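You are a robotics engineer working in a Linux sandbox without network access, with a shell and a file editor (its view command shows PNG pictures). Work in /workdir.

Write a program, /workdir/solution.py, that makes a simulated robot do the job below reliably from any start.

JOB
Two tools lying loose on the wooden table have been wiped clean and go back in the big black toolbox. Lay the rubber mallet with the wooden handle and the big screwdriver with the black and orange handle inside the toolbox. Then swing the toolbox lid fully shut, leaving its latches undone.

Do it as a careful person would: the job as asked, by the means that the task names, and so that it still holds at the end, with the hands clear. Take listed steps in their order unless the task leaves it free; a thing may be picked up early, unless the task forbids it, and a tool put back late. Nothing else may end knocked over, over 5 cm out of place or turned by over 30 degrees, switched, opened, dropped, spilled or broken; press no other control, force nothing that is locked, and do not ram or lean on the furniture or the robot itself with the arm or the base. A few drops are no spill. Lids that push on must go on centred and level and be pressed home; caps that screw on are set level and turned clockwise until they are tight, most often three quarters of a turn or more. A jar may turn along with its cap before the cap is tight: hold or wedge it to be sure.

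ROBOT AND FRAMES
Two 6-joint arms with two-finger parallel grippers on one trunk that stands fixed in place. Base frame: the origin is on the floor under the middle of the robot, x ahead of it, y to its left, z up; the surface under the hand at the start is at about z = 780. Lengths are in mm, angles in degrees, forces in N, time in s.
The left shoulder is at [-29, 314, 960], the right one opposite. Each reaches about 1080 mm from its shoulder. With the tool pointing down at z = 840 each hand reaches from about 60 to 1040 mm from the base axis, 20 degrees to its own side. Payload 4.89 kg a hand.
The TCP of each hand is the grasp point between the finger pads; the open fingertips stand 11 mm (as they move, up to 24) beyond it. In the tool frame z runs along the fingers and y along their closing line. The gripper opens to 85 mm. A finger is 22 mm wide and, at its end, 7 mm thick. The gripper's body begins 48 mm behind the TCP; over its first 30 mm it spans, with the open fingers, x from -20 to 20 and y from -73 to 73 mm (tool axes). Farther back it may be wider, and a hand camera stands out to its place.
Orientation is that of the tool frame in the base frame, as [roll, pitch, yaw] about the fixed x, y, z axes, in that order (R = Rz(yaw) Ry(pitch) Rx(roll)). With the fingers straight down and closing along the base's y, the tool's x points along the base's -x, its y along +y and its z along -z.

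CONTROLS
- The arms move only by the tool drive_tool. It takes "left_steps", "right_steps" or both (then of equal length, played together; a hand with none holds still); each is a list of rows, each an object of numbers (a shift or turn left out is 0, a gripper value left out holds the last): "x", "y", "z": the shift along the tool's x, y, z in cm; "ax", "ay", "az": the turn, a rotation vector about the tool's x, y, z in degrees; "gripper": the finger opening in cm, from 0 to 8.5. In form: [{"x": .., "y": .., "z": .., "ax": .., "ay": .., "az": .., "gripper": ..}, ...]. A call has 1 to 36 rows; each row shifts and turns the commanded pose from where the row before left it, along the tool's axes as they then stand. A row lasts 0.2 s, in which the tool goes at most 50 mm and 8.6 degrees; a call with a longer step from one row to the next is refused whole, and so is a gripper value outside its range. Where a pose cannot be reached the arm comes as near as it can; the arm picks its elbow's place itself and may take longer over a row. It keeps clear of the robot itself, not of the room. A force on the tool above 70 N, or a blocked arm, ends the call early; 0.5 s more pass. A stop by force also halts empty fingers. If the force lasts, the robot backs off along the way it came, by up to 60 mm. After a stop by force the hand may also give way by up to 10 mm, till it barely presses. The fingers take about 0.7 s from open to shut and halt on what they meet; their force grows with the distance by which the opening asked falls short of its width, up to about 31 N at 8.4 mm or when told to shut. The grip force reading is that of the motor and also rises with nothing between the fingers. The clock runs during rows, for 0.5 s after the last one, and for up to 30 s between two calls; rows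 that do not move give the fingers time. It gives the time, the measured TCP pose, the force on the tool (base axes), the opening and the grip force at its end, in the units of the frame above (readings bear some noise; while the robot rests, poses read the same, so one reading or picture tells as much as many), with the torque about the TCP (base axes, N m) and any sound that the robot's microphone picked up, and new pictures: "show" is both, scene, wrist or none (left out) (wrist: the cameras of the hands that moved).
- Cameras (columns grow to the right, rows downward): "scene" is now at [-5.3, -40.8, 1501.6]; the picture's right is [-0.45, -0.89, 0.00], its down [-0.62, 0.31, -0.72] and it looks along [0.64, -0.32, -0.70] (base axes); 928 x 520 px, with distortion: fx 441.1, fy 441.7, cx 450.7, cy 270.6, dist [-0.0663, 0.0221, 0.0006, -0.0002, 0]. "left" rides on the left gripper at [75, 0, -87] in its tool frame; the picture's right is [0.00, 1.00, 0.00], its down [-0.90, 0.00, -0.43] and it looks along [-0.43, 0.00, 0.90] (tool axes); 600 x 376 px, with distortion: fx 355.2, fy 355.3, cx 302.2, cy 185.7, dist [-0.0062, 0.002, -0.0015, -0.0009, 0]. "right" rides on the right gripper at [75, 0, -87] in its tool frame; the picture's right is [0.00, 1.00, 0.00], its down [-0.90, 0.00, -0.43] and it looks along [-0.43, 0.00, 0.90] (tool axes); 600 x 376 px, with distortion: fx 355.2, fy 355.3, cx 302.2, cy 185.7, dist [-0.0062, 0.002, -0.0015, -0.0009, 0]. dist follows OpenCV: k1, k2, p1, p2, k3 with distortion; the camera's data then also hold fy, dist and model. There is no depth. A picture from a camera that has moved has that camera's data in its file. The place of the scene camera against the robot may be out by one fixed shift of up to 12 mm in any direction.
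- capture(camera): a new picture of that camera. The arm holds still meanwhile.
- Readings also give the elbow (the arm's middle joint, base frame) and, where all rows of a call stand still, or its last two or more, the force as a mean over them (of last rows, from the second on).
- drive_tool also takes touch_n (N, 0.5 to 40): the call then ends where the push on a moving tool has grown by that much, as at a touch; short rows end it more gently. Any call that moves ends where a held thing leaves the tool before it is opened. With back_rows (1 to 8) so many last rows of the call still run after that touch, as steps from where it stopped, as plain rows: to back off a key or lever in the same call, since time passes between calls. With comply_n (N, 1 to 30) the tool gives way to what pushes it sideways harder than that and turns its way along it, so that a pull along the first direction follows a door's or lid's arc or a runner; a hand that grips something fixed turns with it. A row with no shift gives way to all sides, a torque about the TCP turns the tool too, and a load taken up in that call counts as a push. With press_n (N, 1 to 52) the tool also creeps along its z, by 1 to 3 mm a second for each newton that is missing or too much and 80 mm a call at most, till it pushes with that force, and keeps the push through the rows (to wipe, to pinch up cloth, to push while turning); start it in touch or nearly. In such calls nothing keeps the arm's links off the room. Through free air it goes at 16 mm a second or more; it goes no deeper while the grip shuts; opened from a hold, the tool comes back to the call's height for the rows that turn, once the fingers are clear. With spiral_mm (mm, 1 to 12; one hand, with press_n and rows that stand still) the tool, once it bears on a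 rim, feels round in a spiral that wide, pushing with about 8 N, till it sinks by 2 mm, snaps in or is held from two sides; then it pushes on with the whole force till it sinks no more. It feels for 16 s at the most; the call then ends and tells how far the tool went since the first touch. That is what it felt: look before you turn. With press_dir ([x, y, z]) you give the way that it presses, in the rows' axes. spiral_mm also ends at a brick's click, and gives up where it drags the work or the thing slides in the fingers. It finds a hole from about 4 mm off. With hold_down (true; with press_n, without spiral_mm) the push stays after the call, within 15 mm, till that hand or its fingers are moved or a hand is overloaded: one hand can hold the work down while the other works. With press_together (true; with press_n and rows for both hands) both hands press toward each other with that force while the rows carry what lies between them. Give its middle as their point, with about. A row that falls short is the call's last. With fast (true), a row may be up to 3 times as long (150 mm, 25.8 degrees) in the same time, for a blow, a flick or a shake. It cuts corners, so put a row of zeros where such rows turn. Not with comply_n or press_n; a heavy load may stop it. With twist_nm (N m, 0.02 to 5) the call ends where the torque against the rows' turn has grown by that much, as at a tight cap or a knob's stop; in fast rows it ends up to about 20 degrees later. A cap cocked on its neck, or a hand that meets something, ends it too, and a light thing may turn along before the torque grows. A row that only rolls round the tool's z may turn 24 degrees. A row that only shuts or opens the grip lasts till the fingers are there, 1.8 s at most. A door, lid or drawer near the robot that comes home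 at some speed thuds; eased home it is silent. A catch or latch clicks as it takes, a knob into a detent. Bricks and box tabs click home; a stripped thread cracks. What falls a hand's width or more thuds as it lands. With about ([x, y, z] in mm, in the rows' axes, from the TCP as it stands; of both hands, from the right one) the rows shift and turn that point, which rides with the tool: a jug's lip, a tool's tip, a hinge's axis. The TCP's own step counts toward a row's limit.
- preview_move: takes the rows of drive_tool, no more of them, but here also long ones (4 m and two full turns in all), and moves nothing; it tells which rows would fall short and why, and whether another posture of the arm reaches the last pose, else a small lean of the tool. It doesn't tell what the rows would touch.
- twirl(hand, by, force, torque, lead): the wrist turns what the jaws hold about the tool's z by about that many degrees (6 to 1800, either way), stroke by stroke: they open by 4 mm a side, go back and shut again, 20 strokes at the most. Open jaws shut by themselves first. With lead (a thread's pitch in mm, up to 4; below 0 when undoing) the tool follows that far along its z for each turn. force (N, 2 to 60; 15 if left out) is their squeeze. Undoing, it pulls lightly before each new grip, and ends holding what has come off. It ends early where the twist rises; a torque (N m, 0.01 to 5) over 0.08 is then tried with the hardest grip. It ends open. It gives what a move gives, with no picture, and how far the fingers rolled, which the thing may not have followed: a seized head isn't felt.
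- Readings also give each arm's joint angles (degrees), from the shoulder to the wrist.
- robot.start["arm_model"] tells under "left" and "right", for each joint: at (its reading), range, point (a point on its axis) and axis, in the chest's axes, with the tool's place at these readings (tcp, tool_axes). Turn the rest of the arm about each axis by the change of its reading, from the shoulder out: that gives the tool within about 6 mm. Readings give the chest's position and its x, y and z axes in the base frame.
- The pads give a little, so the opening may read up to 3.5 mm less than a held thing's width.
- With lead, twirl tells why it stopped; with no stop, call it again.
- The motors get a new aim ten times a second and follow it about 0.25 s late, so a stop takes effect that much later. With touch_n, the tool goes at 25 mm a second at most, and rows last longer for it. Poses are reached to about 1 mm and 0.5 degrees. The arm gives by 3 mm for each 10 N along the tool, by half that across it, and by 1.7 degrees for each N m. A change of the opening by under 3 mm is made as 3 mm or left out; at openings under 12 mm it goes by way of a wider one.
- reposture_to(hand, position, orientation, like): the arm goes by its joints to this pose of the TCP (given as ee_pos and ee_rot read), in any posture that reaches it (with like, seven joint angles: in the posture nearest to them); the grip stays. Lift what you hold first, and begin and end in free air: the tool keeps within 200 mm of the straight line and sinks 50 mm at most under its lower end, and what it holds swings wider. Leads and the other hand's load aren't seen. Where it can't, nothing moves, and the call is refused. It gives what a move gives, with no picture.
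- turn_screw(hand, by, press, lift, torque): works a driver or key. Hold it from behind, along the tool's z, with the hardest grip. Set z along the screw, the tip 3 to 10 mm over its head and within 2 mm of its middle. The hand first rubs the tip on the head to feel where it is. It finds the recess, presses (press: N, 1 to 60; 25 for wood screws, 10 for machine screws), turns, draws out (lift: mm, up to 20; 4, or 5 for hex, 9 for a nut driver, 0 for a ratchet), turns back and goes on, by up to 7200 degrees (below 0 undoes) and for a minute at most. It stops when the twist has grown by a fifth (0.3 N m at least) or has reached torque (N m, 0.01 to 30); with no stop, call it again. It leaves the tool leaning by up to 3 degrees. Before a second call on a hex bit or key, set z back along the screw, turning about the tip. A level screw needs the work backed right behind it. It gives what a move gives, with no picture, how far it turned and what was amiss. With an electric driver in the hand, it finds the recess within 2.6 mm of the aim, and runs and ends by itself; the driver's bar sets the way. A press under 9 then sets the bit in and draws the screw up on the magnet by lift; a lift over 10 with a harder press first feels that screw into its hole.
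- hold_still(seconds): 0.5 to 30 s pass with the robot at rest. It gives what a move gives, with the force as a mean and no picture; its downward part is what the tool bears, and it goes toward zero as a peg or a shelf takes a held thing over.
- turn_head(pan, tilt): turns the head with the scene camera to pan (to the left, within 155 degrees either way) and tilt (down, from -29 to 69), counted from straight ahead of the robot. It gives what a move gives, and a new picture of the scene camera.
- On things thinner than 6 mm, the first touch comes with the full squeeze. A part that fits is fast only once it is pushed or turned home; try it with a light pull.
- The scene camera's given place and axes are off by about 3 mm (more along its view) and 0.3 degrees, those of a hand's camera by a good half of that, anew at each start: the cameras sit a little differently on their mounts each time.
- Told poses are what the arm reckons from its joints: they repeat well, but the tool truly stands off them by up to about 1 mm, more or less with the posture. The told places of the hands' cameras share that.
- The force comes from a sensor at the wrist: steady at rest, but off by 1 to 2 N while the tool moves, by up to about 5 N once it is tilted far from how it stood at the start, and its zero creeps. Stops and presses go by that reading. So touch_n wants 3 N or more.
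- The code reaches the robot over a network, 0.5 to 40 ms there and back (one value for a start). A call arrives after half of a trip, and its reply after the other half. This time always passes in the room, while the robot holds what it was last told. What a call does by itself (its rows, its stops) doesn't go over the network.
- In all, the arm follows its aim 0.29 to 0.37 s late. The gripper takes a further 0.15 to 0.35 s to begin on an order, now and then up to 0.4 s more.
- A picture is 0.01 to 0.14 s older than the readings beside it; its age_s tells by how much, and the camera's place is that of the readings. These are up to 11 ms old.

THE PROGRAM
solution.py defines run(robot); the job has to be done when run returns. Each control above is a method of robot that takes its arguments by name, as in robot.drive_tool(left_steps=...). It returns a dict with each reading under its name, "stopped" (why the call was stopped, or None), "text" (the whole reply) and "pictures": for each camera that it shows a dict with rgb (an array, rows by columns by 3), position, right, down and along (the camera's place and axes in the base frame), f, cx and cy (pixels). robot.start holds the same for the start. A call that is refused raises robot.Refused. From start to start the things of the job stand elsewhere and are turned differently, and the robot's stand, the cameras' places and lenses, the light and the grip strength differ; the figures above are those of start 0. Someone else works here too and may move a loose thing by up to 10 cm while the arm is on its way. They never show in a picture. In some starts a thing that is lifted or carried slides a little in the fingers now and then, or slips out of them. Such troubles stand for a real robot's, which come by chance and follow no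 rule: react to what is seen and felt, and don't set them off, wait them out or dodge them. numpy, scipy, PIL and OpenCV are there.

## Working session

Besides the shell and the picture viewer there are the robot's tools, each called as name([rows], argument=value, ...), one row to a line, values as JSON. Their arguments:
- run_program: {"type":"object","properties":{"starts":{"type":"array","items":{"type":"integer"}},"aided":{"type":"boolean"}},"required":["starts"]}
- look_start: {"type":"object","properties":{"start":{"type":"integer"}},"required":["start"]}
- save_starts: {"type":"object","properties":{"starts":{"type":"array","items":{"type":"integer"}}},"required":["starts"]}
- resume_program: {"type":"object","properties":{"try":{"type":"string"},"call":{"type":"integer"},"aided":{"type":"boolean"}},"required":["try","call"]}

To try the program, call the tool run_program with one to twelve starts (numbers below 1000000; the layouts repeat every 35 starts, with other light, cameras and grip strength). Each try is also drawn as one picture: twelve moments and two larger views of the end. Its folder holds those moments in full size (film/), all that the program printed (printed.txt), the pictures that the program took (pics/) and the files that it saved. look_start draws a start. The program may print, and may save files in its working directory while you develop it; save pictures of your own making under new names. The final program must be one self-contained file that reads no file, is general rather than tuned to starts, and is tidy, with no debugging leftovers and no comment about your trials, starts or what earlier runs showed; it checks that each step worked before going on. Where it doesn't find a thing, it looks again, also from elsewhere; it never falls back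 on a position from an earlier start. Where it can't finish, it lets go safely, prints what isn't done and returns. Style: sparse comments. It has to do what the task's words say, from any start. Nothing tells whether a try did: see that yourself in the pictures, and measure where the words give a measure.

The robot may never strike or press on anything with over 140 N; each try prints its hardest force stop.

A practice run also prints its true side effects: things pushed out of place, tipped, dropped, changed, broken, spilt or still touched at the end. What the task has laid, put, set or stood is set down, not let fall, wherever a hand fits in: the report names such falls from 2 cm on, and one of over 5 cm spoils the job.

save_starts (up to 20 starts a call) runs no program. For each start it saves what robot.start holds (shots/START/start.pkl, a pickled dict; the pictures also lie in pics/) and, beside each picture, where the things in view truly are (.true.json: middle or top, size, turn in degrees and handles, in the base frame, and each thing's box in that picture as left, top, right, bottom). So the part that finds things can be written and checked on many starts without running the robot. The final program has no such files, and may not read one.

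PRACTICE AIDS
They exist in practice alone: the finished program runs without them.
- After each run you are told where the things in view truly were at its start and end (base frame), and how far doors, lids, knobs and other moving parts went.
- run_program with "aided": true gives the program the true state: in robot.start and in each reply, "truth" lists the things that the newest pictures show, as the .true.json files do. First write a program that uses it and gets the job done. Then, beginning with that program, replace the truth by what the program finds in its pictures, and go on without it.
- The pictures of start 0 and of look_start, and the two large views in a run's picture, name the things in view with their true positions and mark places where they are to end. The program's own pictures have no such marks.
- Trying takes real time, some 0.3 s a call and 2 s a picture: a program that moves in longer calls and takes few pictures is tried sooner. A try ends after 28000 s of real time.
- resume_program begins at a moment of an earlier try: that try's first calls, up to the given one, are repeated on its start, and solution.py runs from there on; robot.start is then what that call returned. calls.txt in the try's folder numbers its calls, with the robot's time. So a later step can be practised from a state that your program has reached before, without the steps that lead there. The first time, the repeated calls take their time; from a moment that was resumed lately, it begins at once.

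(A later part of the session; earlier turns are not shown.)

```bash
cd /workdir && cat dev/p2_things.py && cat dev/p3_vision.py
```

```text
# A tool's frame lies on its middle at the level of what it rests on, x toward the head or the tip.
Kind = namedtuple("Kind", "name grips axis_height width bite balls outline tilts")


def rod(start, end, count, radius):
    return beads(np.array([start], float), np.array([end], float), count, radius)[0]


MALLET = Kind("mallet", grips=(82.0,), axis_height=27.0, width=29.0, bite=19.0,
              balls=np.r_[rod((-143, 0, 12), (85, 0, 27), 9, 15), rod((128, -27, 30), (128, 27, 30), 3, 33)],
              outline=((-158, 98, 15), (98, 158, 50)), tilts=(0, 12, 24))
SCREWDRIVER = Kind("screwdriver", grips=(-58.0, -74.0), axis_height=15.5, width=32.0, bite=13.0,
                   balls=np.r_[rod((-104, 0, 17), (-14, 0, 13), 4, 17), rod((10, 0, 12), (116, 0, 6), 5, 5)],
                   outline=((-120, 0, 17), (0, 120, 4)), tilts=(0, 9, 18))


class Lying(namedtuple("Lying", "kind x y yaw level")):
    """A tool at rest on the table or on the floor of the box."""

    @property
    def pose(self):
        return np.array([self.x, self.y, self.level]), turn(Z, self.yaw)

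    def to_base(self, points):
        origin, axes = self.pose
        return np.asarray(points, float) @ axes.T + origin

    @property
    def balls(self):
        return np.c_[self.to_base(self.kind.balls[:, :3]), self.kind.balls[:, 3]]

    def footprint(self, margin):
        return self.to_base([(s, t, 0) for a, b, half in self.kind.outline
                             for s in np.arange(a - margin, b + margin + 1, 4)
                             for t in np.linspace(-half - margin, half + margin, int(half + margin) // 2 + 1)])

    def shift_from(self, other):
        return np.linalg.norm(self.balls[:, :3] - other.balls[:, :3], axis=1).max()


class View:
    """A picture as log brightness, yellowness and redness, looked up by points in the room."""

    def __init__(self, picture, own_balls):
        self.picture = picture
        self.position = np.array(picture["position"], np.float32)
        self.axes = np.array([picture[k] for k in ("right", "down", "along")], np.float32)
        rgb = cv2.GaussianBlur(picture["rgb"].astype(np.float32), (0, 0), 0.9)
        r, g, b = np.moveaxis(np.log(rgb + 10), -1, 0)
        self.features = np.dstack([(r + g + b) / 3, r - b, r - g])
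        hidden = np.zeros(r.shape, np.uint8)
        globe = unit(np.array([d for d in itertools.product((-1, 0, 1), repeat=3) if any(d)], float))
        for ball in own_balls:
            pixels = np.stack(self.project(ball[:3] + 1.15 * ball[3] * globe), -1)
            if (pixels > -5000).all():
                cv2.fillConvexPoly(hidden, cv2.convexHull(pixels.astype(np.int32)), 1)
        self.features[hidden > 0] = np.nan

    def project(self, points):
        c = self.picture
        k1, k2, p1, p2, k3 = map(float, c["dist"])
        x, y, z = np.moveaxis((np.asarray(points, np.float32) - self.position) @ self.axes.T, -1, 0)
        ahead = z > 5
        z = np.maximum(z, 5)
        x, y = x / z, y / z
        rr = np.minimum(x * x + y * y, 4)
        gain = 1 + rr * (k1 + rr * (k2 + rr * k3))
        x, y = np.clip(x, -4, 4), np.clip(y, -4, 4)
        u = c["cx"] + c["f"] * (x * gain + 2 * p1 * x * y + p2 * (rr + 2 * x * x))
        v = c["cy"] + c["fy"] * (y * gain + 2 * p2 * x * y + p1 * (rr + 2 * y * y))
        return np.where(ahead, u, -9999).astype(np.float32), np.where(ahead, v, -9999).astype(np.float32)

    def sample(self, points):
        """Features at a 2-D array of points; nan where the picture does not show them."""
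        return cv2.remap(self.features, *self.project(points), cv2.INTER_LINEAR,
                         borderMode=cv2.BORDER_CONSTANT, borderValue=(np.nan,) * 3)


# An edge of a model: points on it, the way out, how deep the inside goes, and the
# weightings of (inside minus outside) features of which the best one counts.
Edge = namedtuple("Edge", "points outward depth contrasts")
WOOD = [(1.6, 2.0, 0)]
BLACK = [(-1.6, -2.0, 0)]
ORANGE = [(0, 0, 3.0)]
STEEL = [(2.0, -3.0, 0), (-1.2, -3.0, 0)]
LIGHTER = [(3.0, 0, 0)]
DARKER = [(-2.0, 0, 0)]
DIFFERENT = [(3.0, 0, 0), (-3.0, 0, 0), (0, 4.0, 0), (0, -4.0, 0)]


def edge(start, end, count, outward, depth, contrasts):
    return Edge(np.linspace(start, end, count), np.asarray(outward, float), depth, contrasts)


def both_sides(start, end, count, depth, contrasts):
    return [edge(np.multiply(start, (1, side, 1)), np.multiply(end, (1, side, 1)), count, side * Y, depth, contrasts)
            for side in (-1, 1)]


TOOL_EDGES = {
    MALLET.name: [*both_sides((-145, 15, 13), (-35, 13.5, 20), 6, 12, WOOD),
                  *both_sides((-20, 13.5, 21), (85, 14.5, 27), 6, 12, WOOD),
                  edge((-158, -6, 14), (-158, 6, 14), 3, -X, 30, WOOD),
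                  edge((98, -7, 34), (98, 7, 34), 3, X, 30, WOOD),
                  *[edge((99, 24 * side, 30), (99, 42 * side, 30), 3, -X, 25, BLACK) for side in (-1, 1)],
                  edge((157, -40, 31), (157, 40, 31), 6, X, 25, BLACK),
                  *both_sides((116, 52, 34), (140, 52, 34), 3, 40, BLACK)],
    SCREWDRIVER.name: [*both_sides((-98, 17, 16), (-58, 17, 15), 5, 9, BLACK + ORANGE),
                       *both_sides((-48, 15.5, 15), (-12, 12.5, 13), 4, 8, BLACK),
                       *both_sides((-112, 13, 17), (-106, 16, 17), 2, 10, ORANGE),
                       edge((-120, -5, 18), (-120, 5, 18), 3, -X, 9, ORANGE),
                       edge((-101, -9, 28), (-101, 9, 28), 4, X, 9, ORANGE),
                       *both_sides((12, 3.5, 11), (112, 3.5, 6), 8, 3.5, STEEL)]}

BOX_INSIDE = [*both_sides((-280, 115, FLOOR), (40, 115, FLOOR), 16, 30, LIGHTER),
              *[edge((-295, 129 * side, RIM), (200, 129 * side, RIM), 20, -side * Y, 4, LIGHTER) for side in (-1, 1)],
              edge((-326.5, -100, RIM), (-326.5, 100, RIM), 16, X, 4, DIFFERENT),
              edge((-335, -100, RIM), (-335, 100, RIM), 16, -X, 4, DIFFERENT)]
BOX_FOOT = [edge((-318, -100, TABLE), (-318, 100, TABLE), 10, -X, 30, BLACK),
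            edge((-314, -116, TABLE + 20), (-322, -128, RIM - 25), 6, -Y, 30, BLACK)]


def lid_edges(angle, near_end_only=False):
    def along(start, end, count, outward):
        return Edge(Toolbox.on_lid(np.linspace(start, end, count), angle), turn(X, angle) @ outward, 25, DARKER)

    near = [along((-318, 90, 69), (-318, 245, 69), 10, Z), along((-318, 274, 20), (-318, 266, 56), 4, Y)]
    if near_end_only:
        return near + [along((-334, 150, 1), (-334, 260, 1), 10, -Z)]
    return near + [along((-280, 283, 5), (300, 283, 5), 14, Y), along((334, 90, 1), (334, 260, 1), 6, X)]


def match(view, edges, places, gap, level=0.0, softness=1.0):
    """How well each edge fits at each place (x, y, yaw), from -1 to 1, and how much of it is in view."""
    inside = np.concatenate([e.points - e.outward * min(gap, e.depth) for e in edges])
    outside = np.concatenate([e.points + e.outward * gap for e in edges])
    local = np.r_[inside, outside].astype(np.float32)
    bounds = np.cumsum([len(e.points) for e in edges])[:-1]
    fits, seen = [], []
    for chunk in np.array_split(np.asarray(places, np.float32), len(places) // 5000 + 1):
        x, y, c, s = chunk[:, :1], chunk[:, 1:2], cos(chunk[:, 2:]), sin(chunk[:, 2:])
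        values = view.sample(np.stack([x + c * local[:, 0] - s * local[:, 1], y + s * local[:, 0] + c * local[:, 1],
                                       0 * x + local[:, 2] + level], -1))
        steps = np.split(values[:, :len(inside)] - values[:, len(inside):], bounds, axis=1)
        scores = [np.tanh(np.max([step @ np.float32(w) for w in e.contrasts], 0) / softness)
                  for e, step in zip(edges, steps)]
        fits.append(np.stack([np.nan_to_num(score).mean(1) for score in scores], 1))
        seen.append(np.stack([np.isfinite(score).mean(1) for score in scores], 1))
    return np.concatenate(fits), np.concatenate(seen)


def grid(*axes):
    return np.stack(np.meshgrid(*axes, indexing="ij"), -1).reshape(-1, len(axes))


def refine(view, edges, place, gaps_mm, length, level=0.0):
    """Climbs to the best fit near the place, with ever narrower gaps across the edges."""
    offsets = grid(*[np.arange(-3, 4.0)] * 3)
    for gap in gaps_mm:
        places = place + offsets * 0.5 * gap * np.array([1, 1, np.degrees(2 / length)])
        score = match(view, edges, places, gap, level, softness=1.5)[0].mean(1)
        weight = np.exp((score - score.max()) / 0.008)
        place = weight @ places / weight.sum()
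    return place


def tool_quality(view, tool, gap=4.0):
    """Mean fit of the tool's outline in view, held down by its worst edges; and the share in view."""
    fit, seen = (a[0] for a in match(view, TOOL_EDGES[tool.kind.name], [tool[1:4]], gap, tool.level))
    shown = np.sort(fit[seen > 0.3] / seen[seen > 0.3])
    return (0.5 * (shown.mean() + shown[:3].mean()) if len(shown) > 3 else -1.0), seen.mean()


def refine_tool(view, tool, gaps_mm=(8, 5, 3, 2)):
    length = tool.kind.outline[-1][1] - tool.kind.outline[0][0]
    x, y, yaw = refine(view, TOOL_EDGES[tool.kind.name], np.array(tool[1:4]), gaps_mm, length, tool.level)
    return tool._replace(x=x, y=y, yaw=wrap(yaw))


def find_tool(view, kind, box):
    """The best (quality, tool) in the picture, starting from spots in the colour of the tool's handle."""
    xs, ys = np.arange(120, 1350, 4.0), np.arange(-1150, 750, 4.0)
    plan = view.sample(grid(xs, ys, [TABLE + 22]).reshape(len(xs), len(ys), 3))
    colour = plan @ np.float32(WOOD[0] if kind is MALLET else ORANGE[0])
    known = np.isfinite(colour).astype(np.float32)

    def blurred(sigma):
        return cv2.GaussianBlur(np.nan_to_num(colour), (0, 0), sigma) / (cv2.GaussianBlur(known, (0, 0), sigma) + 1e-3)

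    spot = (blurred(2.0) - blurred(7.0)) * known
    rows, cols = np.nonzero((spot == cv2.dilate(spot, np.ones((13, 13)))) & (spot > 0.15))
    seeds = np.c_[xs[rows], ys[cols]][np.argsort(-spot[rows, cols])[:60]]
    start, end, _ = kind.outline[0]
    along, yaw = grid(np.arange(start + 9, end - 15, 12.0), np.arange(0, 360, 5.0)).T
    candidates = []
    for seed in seeds:
        level = FLOOR if box is not None and box.covers([*seed, 0]) else TABLE
        places = np.c_[seed[0] - along * cos(yaw), seed[1] - along * sin(yaw), yaw]
        score = match(view, TOOL_EDGES[kind.name], places, 9.0, level)[0].mean(1)
        candidates.append((score.max(), Lying(kind, *places[score.argmax()], level)))
    best = (-1.0, None)
    for _, tool in sorted(candidates, key=lambda c: -c[0])[:8]:
        tool = refine_tool(view, tool)
        quality, seen = tool_quality(view, tool)
        if seen > 0.6 and quality > best[0]:
            best = (quality, tool)
    return best


def find_box(view):
    """The best (quality, box) in a picture of the whole table, by the dark outline of the open box."""
    edges = BOX_INSIDE[:2] + BOX_FOOT + lid_edges(LID_OPEN)
    places = grid(np.arange(650, 1300, 20.0), np.arange(-800, 400, 20.0), np.arange(-30, 31, 7.5))
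    best = (-1.0, None)
    for i in np.argsort(-match(view, edges, places, 25.0)[0].mean(1))[:6]:
        place = refine(view, edges, places[i], (20, 12, 7), 600)
        quality = match(view, edges, [place], 10.0)[0].mean()
        if quality > best[0]:
            best = (quality, Toolbox(*place))
    return best


def refine_box(view, box):
    """(quality, box) from a picture taken above the box's near end."""
    places = box.place + grid(np.arange(-40, 41, 4.0), np.arange(-40, 41, 4.0), np.arange(-6, 6.1, 1))
    place = places[match(view, BOX_INSIDE + BOX_FOOT[:1], places, 6.0)[0].mean(1).argmax()]
    place = refine(view, BOX_INSIDE, place, (4, 3, 2), 600)
    return match(view, BOX_INSIDE, [place], 3.0)[0].mean(), Toolbox(*place, box.lid)


def lid_angle(view, box):
    """(quality, angle) of the lid from a picture of its near end."""
    angles = np.arange(0, LID_OPEN + 6, 0.25)
    score = np.array([match(view, lid_edges(a, True), [box.place], 3.0, softness=2.0)[0].mean() for a in angles])
    weight = np.exp((score - score.max()) / 0.02)
    return score.max(), weight @ angles / weight.sum()
```

```bash
cd /workdir && cat dev/p4_motion.py && cat dev/e3.py
```

```text
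class Body:
    """The robot with its last readings, and moves that keep clear of the box, the table and itself."""

    def __init__(self, robot):
        self.robot = robot
        self.readings = robot.start
        self.arms = {hand: Arm(hand, robot.start) for hand in ("left", "right")}
        self.box = None

    def pose(self, hand):
        angles = self.readings[hand + "_ee_rot"]
        return (np.array(self.readings[hand + "_ee_pos"], float),
                Rotation.from_euler("xyz", angles, degrees=True).as_matrix())

    def opening(self, hand):
        return self.readings[hand + "_gripper_width"]

    def balls(self, hand):
        p, R = self.pose(hand)
        _, inner, outer = self.arms[hand].solve(p[None], R[None])
        balls = np.r_[inner[0], outer[0], placed(hand_balls(self.opening(hand)), p[None], R[None])[0]]
        return balls[np.isfinite(balls).all(1)]

    def room(self, hand, poses, opening, load=None, avoid=None, headroom=None):
        """The smallest clearance along the poses beyond what each part needs; below 0 they are unfit."""
        arm = self.arms[hand]
        at, length = interpolate(poses, 20, 6)
        P, R = at(np.linspace(0, length, int(length) + 2))
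        joints, inner, outer = arm.solve(P, R)
        if not arm.within_limits(joints).all() or np.abs(np.diff(joints, axis=0)).max() > 30:
            return -np.inf
        tool = placed(hand_balls(opening), P, R)
        cargo = tool[:, :1] if load is None else placed(load, P, R)
        moving = np.concatenate([outer, tool, cargo], 1)
        others = np.r_[self.balls("left" if hand == "right" else "right"), HEAD_MAST]
        spare = [gaps(moving[:, 10:], inner) - 22, gaps(np.concatenate([inner[:, 7:], moving], 1), others[None]) - 25,
                 (outer[..., 2] - outer[..., 3]) - TABLE - 90]
        if self.box is not None:
            for balls, margin in ((outer, 16), (tool, 7), (cargo, 10)):
                spare.append(self.box.distance(balls[..., :3]) - balls[..., 3] - margin)
        if avoid is not None:
            spare.append(gaps(np.concatenate([tool, cargo], 1), avoid[None]) - 4)
        if headroom is not None:
            spare.append(moving[..., 2] - moving[..., 3] - TABLE - headroom)
        return min(s.min() for s in spare)

    def route(self, hand, start, end, opening, load=None, vias=None, headroom=40):
        """Poses from start to end through free air, or None."""
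        (p0, R0), (p1, R1) = start, end
        arm = self.arms[hand]
        swing = wrap(np.degrees(Rotation.from_matrix(R1 @ R0.T).as_euler("zyx")[0]))
        if vias is None:
            around = [arm.base * [1, 1, 0] + turn(Z, a) @ X * r + Z * z
                      for z in (1080, 1300) for r in (380, 480) for a in np.arange(-60, 61, 30)]
            vias = [(p0 + p1) / 2] + sorted(around, key=lambda v: np.linalg.norm(v - p0) + np.linalg.norm(v - p1))
        for via in vias:
            for total in (swing, swing - np.copysign(360, swing)):
                rest = Rotation.from_matrix((turn(Z, total) @ R0).T @ R1).as_rotvec()
                for stops in ([(p0, 0), (via, 0.5), (p1, 1)], [(p0, 0), (via, 1), (p1, 1)],
                              [(p0, 0), (via, 0), (via, 1), (p1, 1)], [(p0, 0), (via, 0), (p1, 1)]):
                    poses = [start]
                    for (a, f), (b, g) in zip(stops, stops[1:]):
                        for t in (0.25, 0.5, 0.75, 1):
                            part = f + t * (g - f)
                            axes = turn(Z, total * part) @ R0 @ Rotation.from_rotvec(rest * part).as_matrix()
                            poses.append((a + t * (b - a), axes))
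                    if self.room(hand, poses, opening, load, headroom=headroom) >= 0:
                        return poses[1:]
        return None

    def drive(self, hand, rows, **options):
        self.readings = self.robot.drive_tool(**{hand + "_steps": rows}, **options)
        return self.readings["stopped"]

    def follow(self, hand, poses, step=36.0, twist=7.0, **options):
        """Drives through the poses, easing in and out; returns why it was stopped, or None."""
        p, R = self.pose(hand)
        at, length = interpolate([(p, R)] + list(poses), step, twist)
        done = 0.0
        while done < length:
            part = min(length - done, 32.0)
            speeds = np.array([min(1, (i + 1) / 3, (count - i) / 3) for count in [int(np.ceil(part)) + 2]
                               for i in range(count)])
            rows = []
            for q, Q in zip(*at(done + part * np.cumsum(speeds) / speeds.sum())):
                shift, spin = R.T @ (q - p) / 10, Rotation.from_matrix(R.T @ Q).as_rotvec(degrees=True)
                rows.append(dict(zip(("x", "y", "z", "ax", "ay", "az"), map(float, [*shift, *spin]))))
                p, R = q, Q
            stopped = self.drive(hand, rows, **options)
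            if stopped:
                return stopped
            done += part + 1e-9
        return None

    def set_opening(self, hand, opening):
        self.drive(hand, [{"gripper": opening / 10}])

    def is_at(self, hand, pose, tolerance=5.0):
        p, R = self.pose(hand)
        return (np.linalg.norm(p - pose[0]) < tolerance
                and Rotation.from_matrix(R.T @ pose[1]).magnitude() < np.radians(3))

    def travel(self, hand, pose):
        """Takes the empty hand to the pose; tells whether it got there."""
        for _ in range(2):
            if self.is_at(hand, pose, 3.0):
                break
            poses = self.route(hand, self.pose(hand), pose, self.opening(hand))
            if poses is None:
                return False
            self.follow(hand, poses, 45.0, 8.0)
        return self.is_at(hand, pose)

    def picture(self, camera):
        return self.robot.capture(camera=camera)


HEAD_MAST = rod((-70, 0, 900), (-50, 0, 1520), 8, 85)

def log(*a):
    with open('log.txt','a') as f: print(*a,file=f)


def say(b,tag,h='right'):
    L=b.readings
    log(tag,'t',L['time_s'],L[h+'_ee_pos'],L[h+'_ee_rot'],'F',L[h+'_ft_force'],'T',L[h+'_ft_torque'],'w',L[h+'_gripper_width'],L[h+'_grasp_force'],'STOP '+L['stopped'] if L['stopped'] else '',[l for l in L['text'].split('\n') if 'heard' in l.lower()])
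KNOWN={}
def snap(b,cam,tag):
    o=b.robot.capture(camera=cam); NP[0]+=1
    for t in o['truth']: KNOWN[t['name']]=t
    log('   pic',tag,[(t['name'][:6],t.get('centre',t.get('top')),t.get('yaw'),t.get('tilt',t.get('now'))) for t in o['truth'] if t['name'][:6] in('rubber','black ','toolbo')])
    import pickle; pickle.dump((o['pictures'][cam],dict(KNOWN),[t['name'] for t in o['truth']]),open(f'p{NP[0]:02d}_{tag}.pkl','wb'))
NP=[0]
def true(kind):
    t=[v for k,v in KNOWN.items() if kind.name in k][0]
    return Lying(kind,t['centre'][0],t['centre'][1],t['yaw'],TABLE)
def grasp_pose(t,flip,pitch=0,roll=0):
    k=t.kind; R=pointing_down(t.yaw+flip,pitch,roll)
    return t.to_base([k.grips[0],0,k.axis_height])+R[:,2]*(k.bite-fingertip(k.width)),R
def up(pose,d): return pose[0]+Z*d,pose[1]
def lid_pose(box,angle,depth,slack,dip=22):
    edge=box.to_base(box.on_lid([-RIM_HALF[0],230,0],angle))
    z=box.axes@turn(Y,dip)@X
    n=box.axes@turn(X,angle)@Z
    x=unit(np.cross(-n,z)); y=np.cross(z,x)
    return edge-(OPEN/2-slack)*y+(depth-fingertip(OPEN))*z,np.stack([x,y,z],1)
def run(robot):
    b=Body(robot); h='right'
    for t in robot.start['truth']: KNOWN[t['name']]=t
    log(b.travel('left',(np.array([330,450,1300.]),pointing_down())))
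    log(b.travel(h,(np.array([290,-400,1345.]),pointing_down())))
    robot.turn_head(pan=-25,tilt=47)
    snap(b,'scene','survey'); snap(b,h,'survey')
    x,y,_=KNOWN['toolbox']['top']; box=b.box=Toolbox(x,y,0)
    boxview=(box.to_base([-330,0,1230]),pointing_down())
    log(b.travel(h,boxview)); snap(b,h,'box')
    for kind,goal in ((MALLET,(-105,34,180)),(SCREWDRIVER,(-65,-40,0))):
      for attempt in range(3):
        for off,d in((25,210),(10,70)):
            t=true(kind)
            for flip in ((0,180) if kind is MALLET else sorted((0,180),key=lambda f:abs(wrap(t.yaw+f-190)))):
                g=grasp_pose(t,flip)
                if b.room(h,[up(g,200),g],55)>0: break
            else:
                log('no grasp'); break
            log(b.travel(h,(g[0]+Z*d+g[1][:,0]*off,g[1]))); snap(b,h,kind.name+str(d))
        else:
            if true(kind).shift_from(t)>5: log('MOVED'); continue
            b.set_opening(h,56); b.follow(h,[up(g,25)]); b.follow(h,[g],step=5,touch_n=8); say(b,'down'); snap(b,h,kind.name+'0')
            b.set_opening(h,0); say(b,'grip')
            o=true(kind).pose; p,R=b.pose(h); load=np.c_[(t.balls[:,:3]-p)@R,t.balls[:,3]]
            b.follow(h,[up(g,80)],step=15); say(b,'lift'); pass
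            if b.opening(h)<15: b.set_opening(h,85); b.travel(h,up(g,300)); snap(b,h,'lost'); continue
            gx,gy,_=box.to_base([goal[0],goal[1],0]); yaw=goal[2] if kind is MALLET else 180-flip
            if kind is SCREWDRIVER and flip==0: gx-=85
            e=grasp_pose(Lying(kind,gx,gy,yaw,FLOOR),flip,0,0 if kind is MALLET else 8)
            log('room',b.room(h,[up(e,190),e],50,load))
            r=b.route(h,b.pose(h),up(e,190),35,load,[box.to_base([a,c,1000]) for a in(-450,-500) for c in(30,100,170)])
            s=b.follow(h,r,step=30); say(b,'carried'); snap(b,h,kind.name+'over')
            if not s: s=b.follow(h,[up(e,30)],step=20); say(b,'low')
            if s:
                b.set_opening(h,85); b.travel(h,(np.array([330,-400,1300.]),pointing_down())); snap(b,h,'lost'); snap(b,'scene','lost'); continue
            b.follow(h,[up(e,-8)],step=2.5,touch_n=8); say(b,'set')
            b.set_opening(h,50); say(b,'open')
            b.follow(h,[up(e,200)],step=20); b.set_opening(h,85)
            b.travel(h,boxview); snap(b,h,'box')
        break
    log(b.travel(h,lid_pose(box,112,-110,6))); snap(b,h,'lidfar')
    b.follow(h,[lid_pose(box,112,-25,6)]); pass
    b.follow(h,[lid_pose(box,112,40,6)],step=5,touch_n=6); say(b,'straddle')
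    b.follow(h,[lid_pose(box,a,np.interp(a,[8,70],[15,40]),np.interp(a,[8,70],[0,6])) for a in np.linspace(112,8,27)],step=12); say(b,'swung'); pass
    b.follow(h,[lid_pose(box,a,d,0) for a,d in((5,12),(3.6,8),(2.7,3),(2.7,-8))],step=2); say(b,'out')
    p,R=b.pose(h)
    b.follow(h,[(p-box.axes[:,0]*30+Z*130,R)]); snap(b,h,'lidshut')
    top=(box.to_base([-265,55,RIM+72+24.5]),pointing_down())
    b.set_opening(h,20); b.travel(h,up(top,40)); b.follow(h,[up(top,-8)],step=2.5,touch_n=8); say(b,'press'); b.follow(h,[up(top,80)]); b.set_opening(h,85)
    b.travel(h,(np.array([290,-400,1345.]),pointing_down())); snap(b,h,'end'); snap(b,'scene','end')
```

```bash
cd /workdir && cat dev/lib.py dev/t3.py dev/show.py mont.py; ls runs; ls runs/007_start1 runs/004_start0
```

```text
import os,pickle,glob,json,sys,time
src=''.join(open(f'/workdir/dev/{n}.py').read() for n in('p1_geom','p2_things','p3_vision','p4_motion'))
exec(compile(src,'lib_src','exec'))
np.set_printoptions(precision=1,suppress=True,linewidth=170)
def wristview(c,opening=85):
    c=dict(c)
    if c['rgb'].shape[1]!=600: return View(c,[])
    A=np.array([c['right'],c['down'],c['along']]); T=np.array([[0,1,0],[-.9034,0,-.4288],[-.4288,0,.9034]])
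    R=A.T@T; p=c['position']-R@[75,0,-87]
    return View(c,placed(hand_balls(opening),p[None],R[None])[0])
def truth(K,kind):
    t=[v for k,v in K.items() if (kind.name in k and ('rubber' in k or 'orange flat' in k))]
    if not t: return None
    t=t[0]; return Lying(kind,t['centre'][0],t['centre'][1],t['yaw'],TABLE if t['centre'][2]<(804 if kind is MALLET else 794.5) else FLOOR)
def err(t,T):
    d=(np.array([t.x-T.x,t.y-T.y,0])@turn(Z,T.yaw))[:2]; return np.r_[d,wrap(t.yaw-T.yaw)]
def shot(s):
    st=pickle.load(open(f'/workdir/shots/{s}/start.pkl','rb')); K={}
    for f in glob.glob(f'/workdir/shots/{s}/pics/*.true.json'):
        for t in json.load(open(f))['things']: K[t['name']]=t
    return st,K
class Fake:
    def __init__(s,st): s.start=st
def draw(view,edges,place,level=0,im=None,col=(0,255,0)):
    if im is None:
        im=(255*(view.picture['rgb']/255.)**.6).astype(np.uint8)[:,:,::-1].copy(); im[np.isnan(view.features[...,0]),0]=160
    for e in edges:
        u,v=view.project(e.points@turn(Z,place[2]).T+[place[0],place[1],level])
        for a,b in zip(u,v): cv2.circle(im,(int(round(a)),int(round(b))),1,col,-1)
    return im
exec(open('dev/lib.py').read())
for s in range(20):
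    st,K=shot(s); b=Body(Fake(st)); own=np.r_[b.balls('left'),b.balls('right')]
    box=Toolbox(*K['toolbox']['top'][:2],0); out=f'{s:2d}'
    for cam in('scene','right','left'):
        v=View(st['pictures'][cam],own); t0=time.time()
        if cam=='scene':
            q,bx=find_box(v); out+=f' box {q:.2f} {bx.place-box.place}'
        for kind in(MALLET,SCREWDRIVER):
            q,t=find_tool(v,kind,box); T=truth(K,kind)
            e=err(t,T) if t else None
            out+=f' |{cam[0]}{kind.name[0]} {q:.2f} '+('-' if t is None else ('ok%d'%np.abs(e).max() if np.abs(e).max()<25 else 'BAD'))
    print(out,f'{time.time()-t0:.1f}s',flush=True)
import sys,glob,pickle; sys.path.insert(0,'dev'); sys.path.insert(0,'.')
from cam import *; from mont import mont
def show(files,cols=4,scale=0.75,out='v/a.png',g=0.65):
    mont([bright(pickle.load(open(f,'rb'))[0]['rgb'],g)[:,:,::-1].copy() for f in files],out,cols,scale,[f.split('/')[-1][:-4] for f in files])
if __name__=='__main__': show(sys.argv[3:],int(sys.argv[1]),float(sys.argv[2]))
import sys,cv2,numpy as np
def mont(files,out,cols,scale=1.0,labels=None):
    ims=[cv2.imread(f) if isinstance(f,str) else f for f in files]
    ims=[cv2.resize(i,None,fx=scale,fy=scale,interpolation=cv2.INTER_AREA if scale<1 else cv2.INTER_CUBIC) for i in ims]
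    h=max(i.shape[0] for i in ims); w=max(i.shape[1] for i in ims)
    rows=(len(ims)+cols-1)//cols
    M=np.zeros((rows*h,cols*w,3),np.uint8)
    for k,i in enumerate(ims):
        r,c=divmod(k,cols); M[r*h:r*h+i.shape[0],c*w:c*w+i.shape[1]]=i
        if labels: cv2.putText(M,str(labels[k]),(c*w+4,r*h+18),0,0.6,(0,255,255),2)
    cv2.imwrite(out,M)
if __name__=='__main__':
    mont(sys.argv[4:],sys.argv[1],int(sys.argv[2]),float(sys.argv[3]),[f.split('/')[-1][:-4] for f in sys.argv[4:]])
002_start0
003_start0
004_start0
005_start0
006_start0
007_start1
007_start11
007_start13
007_start2
007_start3
007_start4
007_start6
007_start9
runs/004_start0:
calls.txt
film
film.png
p01_survey.pkl
p02_survey.pkl
p03_box.pkl
p04_mallet210.pkl
p05_mallet70.pkl
p06_mallet0.pkl
p07_malletheld.pkl
p08_malletover.pkl
p09_box.pkl
p10_screwdriver210.pkl
p11_screwdriver70.pkl
p12_screwdriver0.pkl
p13_screwdriverheld.pkl
p14_screwdriverover.pkl
p15_box.pkl
p16_lidfar.pkl
p17_lidnear.pkl
p18_lid8.pkl
p19_lid3.pkl
p20_lid0.pkl
p21_lidshut.pkl
p22_end.pkl
p23_end.pkl
pics
printed.txt
solution.py

runs/007_start1:
calls.txt
film
film.png
log.txt
p01_survey.pkl
p02_survey.pkl
p03_box.pkl
p04_mallet210.pkl
p05_mallet70.pkl
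p06_mallet0.pkl
p07_malletover.pkl
p08_box.pkl
p09_screwdriver210.pkl
p10_screwdriver70.pkl
p11_screwdriver0.pkl
p12_screwdriverover.pkl
p13_box.pkl
p14_lidfar.pkl
p15_lidshut.pkl
p16_end.pkl
p17_end.pkl
pics
printed.txt
solution.py
```

```bash
cd /workdir && python3 dev/show.py 4 0.6 runs/007_start1/p*.pkl && cat runs/007_start1/log.txt | cut -c1-260
```

```text
True
True
   pic survey [('rubber', [380.0, -649.0, 802.0], 90.0, 4), ('toolbo', [900.0, -446.0, 784.0], 90.0, None), ('black ', [307.0, -150.0, 792.0], 13.0, 3), ('toolbo', [900.0, -693.0, 1046.0], None, 112.0)]
   pic survey [('rubber', [380.0, -649.0, 802.0], 90.0, 4), ('toolbo', [900.0, -446.0, 784.0], 90.0, None), ('black ', [307.0, -150.0, 792.0], 13.0, 3), ('toolbo', [900.0, -693.0, 1046.0], None, 112.0)]
True
   pic box [('rubber', [380.0, -649.0, 802.0], 90.0, 4), ('toolbo', [900.0, -446.0, 784.0], 90.0, None), ('black ', [307.0, -150.0, 792.0], 13.0, 3), ('toolbo', [900.0, -693.0, 1046.0], None, 112.0)]
True
   pic mallet210 [('rubber', [380.0, -649.0, 802.0], 90.0, 4), ('toolbo', [900.0, -446.0, 784.0], 90.0, None), ('black ', [307.0, -150.0, 792.0], 13.0, 3), ('toolbo', [900.0, -693.0, 1046.0], None, 112.0)]
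True
   pic mallet70 [('rubber', [380.0, -649.0, 802.0], 90.0, 4), ('toolbo', [900.0, -446.0, 784.0], 90.0, None), ('black ', [307.0, -150.0, 792.0], 13.0, 3), ('toolbo', [900.0, -693.0, 1046.0], None, 112.0)]
down t 19.1 [380.2, -567.3, 811.8] [180.0, 0.1, 90.0] F [0.2, 0.0, -0.3] T [0.01, 0.04, 0.01] w 55.9 0.0  []
   pic mallet0 [('rubber', [380.0, -649.0, 802.0], 90.0, 4), ('toolbo', [900.0, -446.0, 784.0], 90.0, None), ('black ', [307.0, -150.0, 792.0], 13.0, 3), ('toolbo', [900.0, -693.0, 1046.0], None, 112.0)]
grip t 20.6 [380.1, -567.2, 811.8] [179.9, 0.1, 90.0] F [-0.1, 0.7, 0.3] T [-0.06, 0.05, -0.36] w 27.4 28.4  []
lift t 22.9 [379.7, -567.0, 892.2] [-179.6, -0.2, 90.0] F [0.2, -0.3, -6.2] T [0.06, 0.02, -0.02] w 27.4 28.1  []
room 11.612244897959187
carried t 30.3 [712.8, -413.7, 1007.4] [179.9, 0.3, 179.6] F [-0.3, -0.2, -5.9] T [0.02, -0.05, -0.01] w 27.4 27.3  []
   pic malletover [('rubber', [795.0, -414.0, 989.0], 180.0, 8), ('toolbo', [900.0, -446.0, 784.0], 90.0, None), ('black ', [307.0, -150.0, 792.0], 13.0, 3), ('toolbo', [900.0, -693.0, 1046.0], None, 112.0), ('toolbo', [900.0, -442.0, 855.0], 90.0, 0)]
low t 33.2 [712.7, -412.3, 846.7] [179.9, 0.3, -179.9] F [0.7, -0.4, -5.9] T [0.05, 0.11, 0.01] w 27.4 28.2  []
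set t 35.9 [713.0, -412.1, 830.7] [-179.8, -0.5, -179.9] F [0.3, -0.2, -5.5] T [0.03, 0.05, 0.01] w 27.4 27.8 STOP stopped in row 11 (right hand): the force on the tool changed by as much as was asked; the commanded pose now lies on the row's line, as far alon
open t 37.1 [713.1, -411.9, 831.6] [-179.8, -0.5, -179.9] F [1.0, -0.2, -0.4] T [0.03, 0.14, -0.01] w 49.8 0.1  []
   pic box [('rubber', [794.0, -410.0, 806.0], 179.0, 4), ('toolbo', [900.0, -446.0, 784.0], 90.0, None), ('black ', [307.0, -150.0, 792.0], 13.0, 3), ('toolbo', [900.0, -693.0, 1046.0], None, 112.0)]
True
   pic screwdriver210 [('rubber', [794.0, -410.0, 806.0], 179.0, 4), ('toolbo', [900.0, -446.0, 784.0], 90.0, None), ('black ', [307.0, -150.0, 792.0], 13.0, 3), ('toolbo', [900.0, -693.0, 1046.0], None, 112.0)]
True
   pic screwdriver70 [('rubber', [794.0, -410.0, 806.0], 179.0, 4), ('toolbo', [900.0, -446.0, 784.0], 90.0, None), ('black ', [307.0, -150.0, 792.0], 13.0, 3), ('toolbo', [900.0, -693.0, 1046.0], None, 112.0)]
down t 54.5 [250.8, -163.0, 806.2] [179.8, 0.2, -167.2] F [0.2, -0.7, 0.4] T [0.11, 0.03, -0.01] w 56.2 0.1  []
   pic screwdriver0 [('rubber', [794.0, -410.0, 806.0], 179.0, 4), ('toolbo', [900.0, -446.0, 784.0], 90.0, None), ('black ', [307.0, -150.0, 792.0], 13.0, 3), ('toolbo', [900.0, -693.0, 1046.0], None, 112.0)]
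grip t 56.7 [250.8, -163.0, 806.2] [179.8, 0.1, -167.2] F [0.4, -0.4, 0.6] T [0.08, 0.05, -0.01] w 34.6 27.6  []
lift t 59.0 [250.4, -163.2, 886.5] [-179.8, 0.0, -166.6] F [0.1, -0.6, -2.0] T [0.1, 0.01, -0.04] w 34.6 27.7  []
room -1.2947408704290524
carried t 65.1 [776.4, -486.6, 999.1] [-171.9, -0.1, 179.6] F [0.2, -0.6, -2.0] T [0.08, 0.04, -0.01] w 34.6 27.3  []
   pic screwdriverover [('rubber', [794.0, -410.0, 806.0], 179.0, 4), ('toolbo', [900.0, -446.0, 784.0], 90.0, None), ('black ', [834.0, -489.0, 984.0], 0.0, 9), ('toolbo', [900.0, -693.0, 1046.0], None, 112.0), ('toolbo', [900.0, -442.0, 855.0], 90.0, 0)]
low t 67.8 [778.2, -483.4, 840.6] [-172.2, 0.0, -180.0] F [0.2, -0.8, -1.1] T [0.14, 0.03, -0.02] w 34.6 27.9  []
set t 71.6 [776.8, -483.9, 812.2] [-172.2, 0.0, -180.0] F [0.8, -0.4, 0.9] T [0.09, 0.06, -0.01] w 34.6 27.2 STOP stopped in row 16 (right hand): the force on the tool changed by as much as was asked; the commanded pose now lies on the row's line, as far along
open t 72.9 [776.8, -483.9, 812.2] [-172.2, 0.0, -180.0] F [0.3, -0.6, 0.5] T [0.1, 0.05, -0.01] w 50.5 0.1  []
   pic box [('rubber', [794.0, -410.0, 806.0], 179.0, 4), ('toolbo', [900.0, -446.0, 784.0], 90.0, None), ('black ', [835.0, -487.0, 797.0], 0.0, 3), ('toolbo', [900.0, -693.0, 1046.0], None, 112.0)]
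True
   pic lidfar [('rubber', [794.0, -410.0, 806.0], 179.0, 4), ('toolbo', [900.0, -446.0, 784.0], 90.0, None), ('black ', [835.0, -487.0, 797.0], 0.0, 3), ('toolbo', [900.0, -693.0, 1046.0], None, 112.0)]
straddle t 88.2 [587.0, -711.3, 1121.5] [138.9, 60.2, 135.2] F [-1.4, 1.1, 0.6] T [-0.06, -0.09, -0.11] w 85.1 0.0  []
swung t 97.6 [586.2, -369.8, 998.3] [-112.1, 7.6, -93.3] F [-1.5, 1.1, -4.5] T [-0.12, -0.15, -0.1] w 85.1 0.3  []
out t 101.9 [564.4, -363.2, 988.8] [-112.0, 3.1, -91.0] F [-1.2, 1.4, -0.3] T [-0.04, -0.18, -0.13] w 85.1 0.0  ['heard: thud']
   pic lidshut [('rubber', [794.0, -410.0, 806.0], 179.0, 4), ('toolbo', [900.0, -446.0, 784.0], 90.0, None), ('black ', [835.0, -487.0, 797.0], 0.0, 3), ('toolbo', [900.0, -446.0, 983.0], None, -0.0)]
press t 114.1 [634.4, -391.2, 1027.4] [-179.9, 0.0, -179.9] F [0.7, -0.5, 0.9] T [0.07, 0.05, -0.01] w 20.5 0.1 STOP stopped in row 21 (right hand): the force on the tool changed by as much as was asked; the commanded pose now lies on the row's line, as far al
   pic end [('rubber', [794.0, -410.0, 806.0], 179.0, 4), ('toolbo', [900.0, -446.0, 784.0], 90.0, None), ('black ', [835.0, -487.0, 797.0], 0.0, 3), ('toolbo', [900.0, -446.0, 983.0], None, -0.0)]
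   pic end [('rubber', [794.0, -410.0, 806.0], 179.0, 4), ('black ', [835.0, -487.0, 797.0], 0.0, 3), ('toolbo', [900.0, -446.0, 983.0], None, -0.0)]
```

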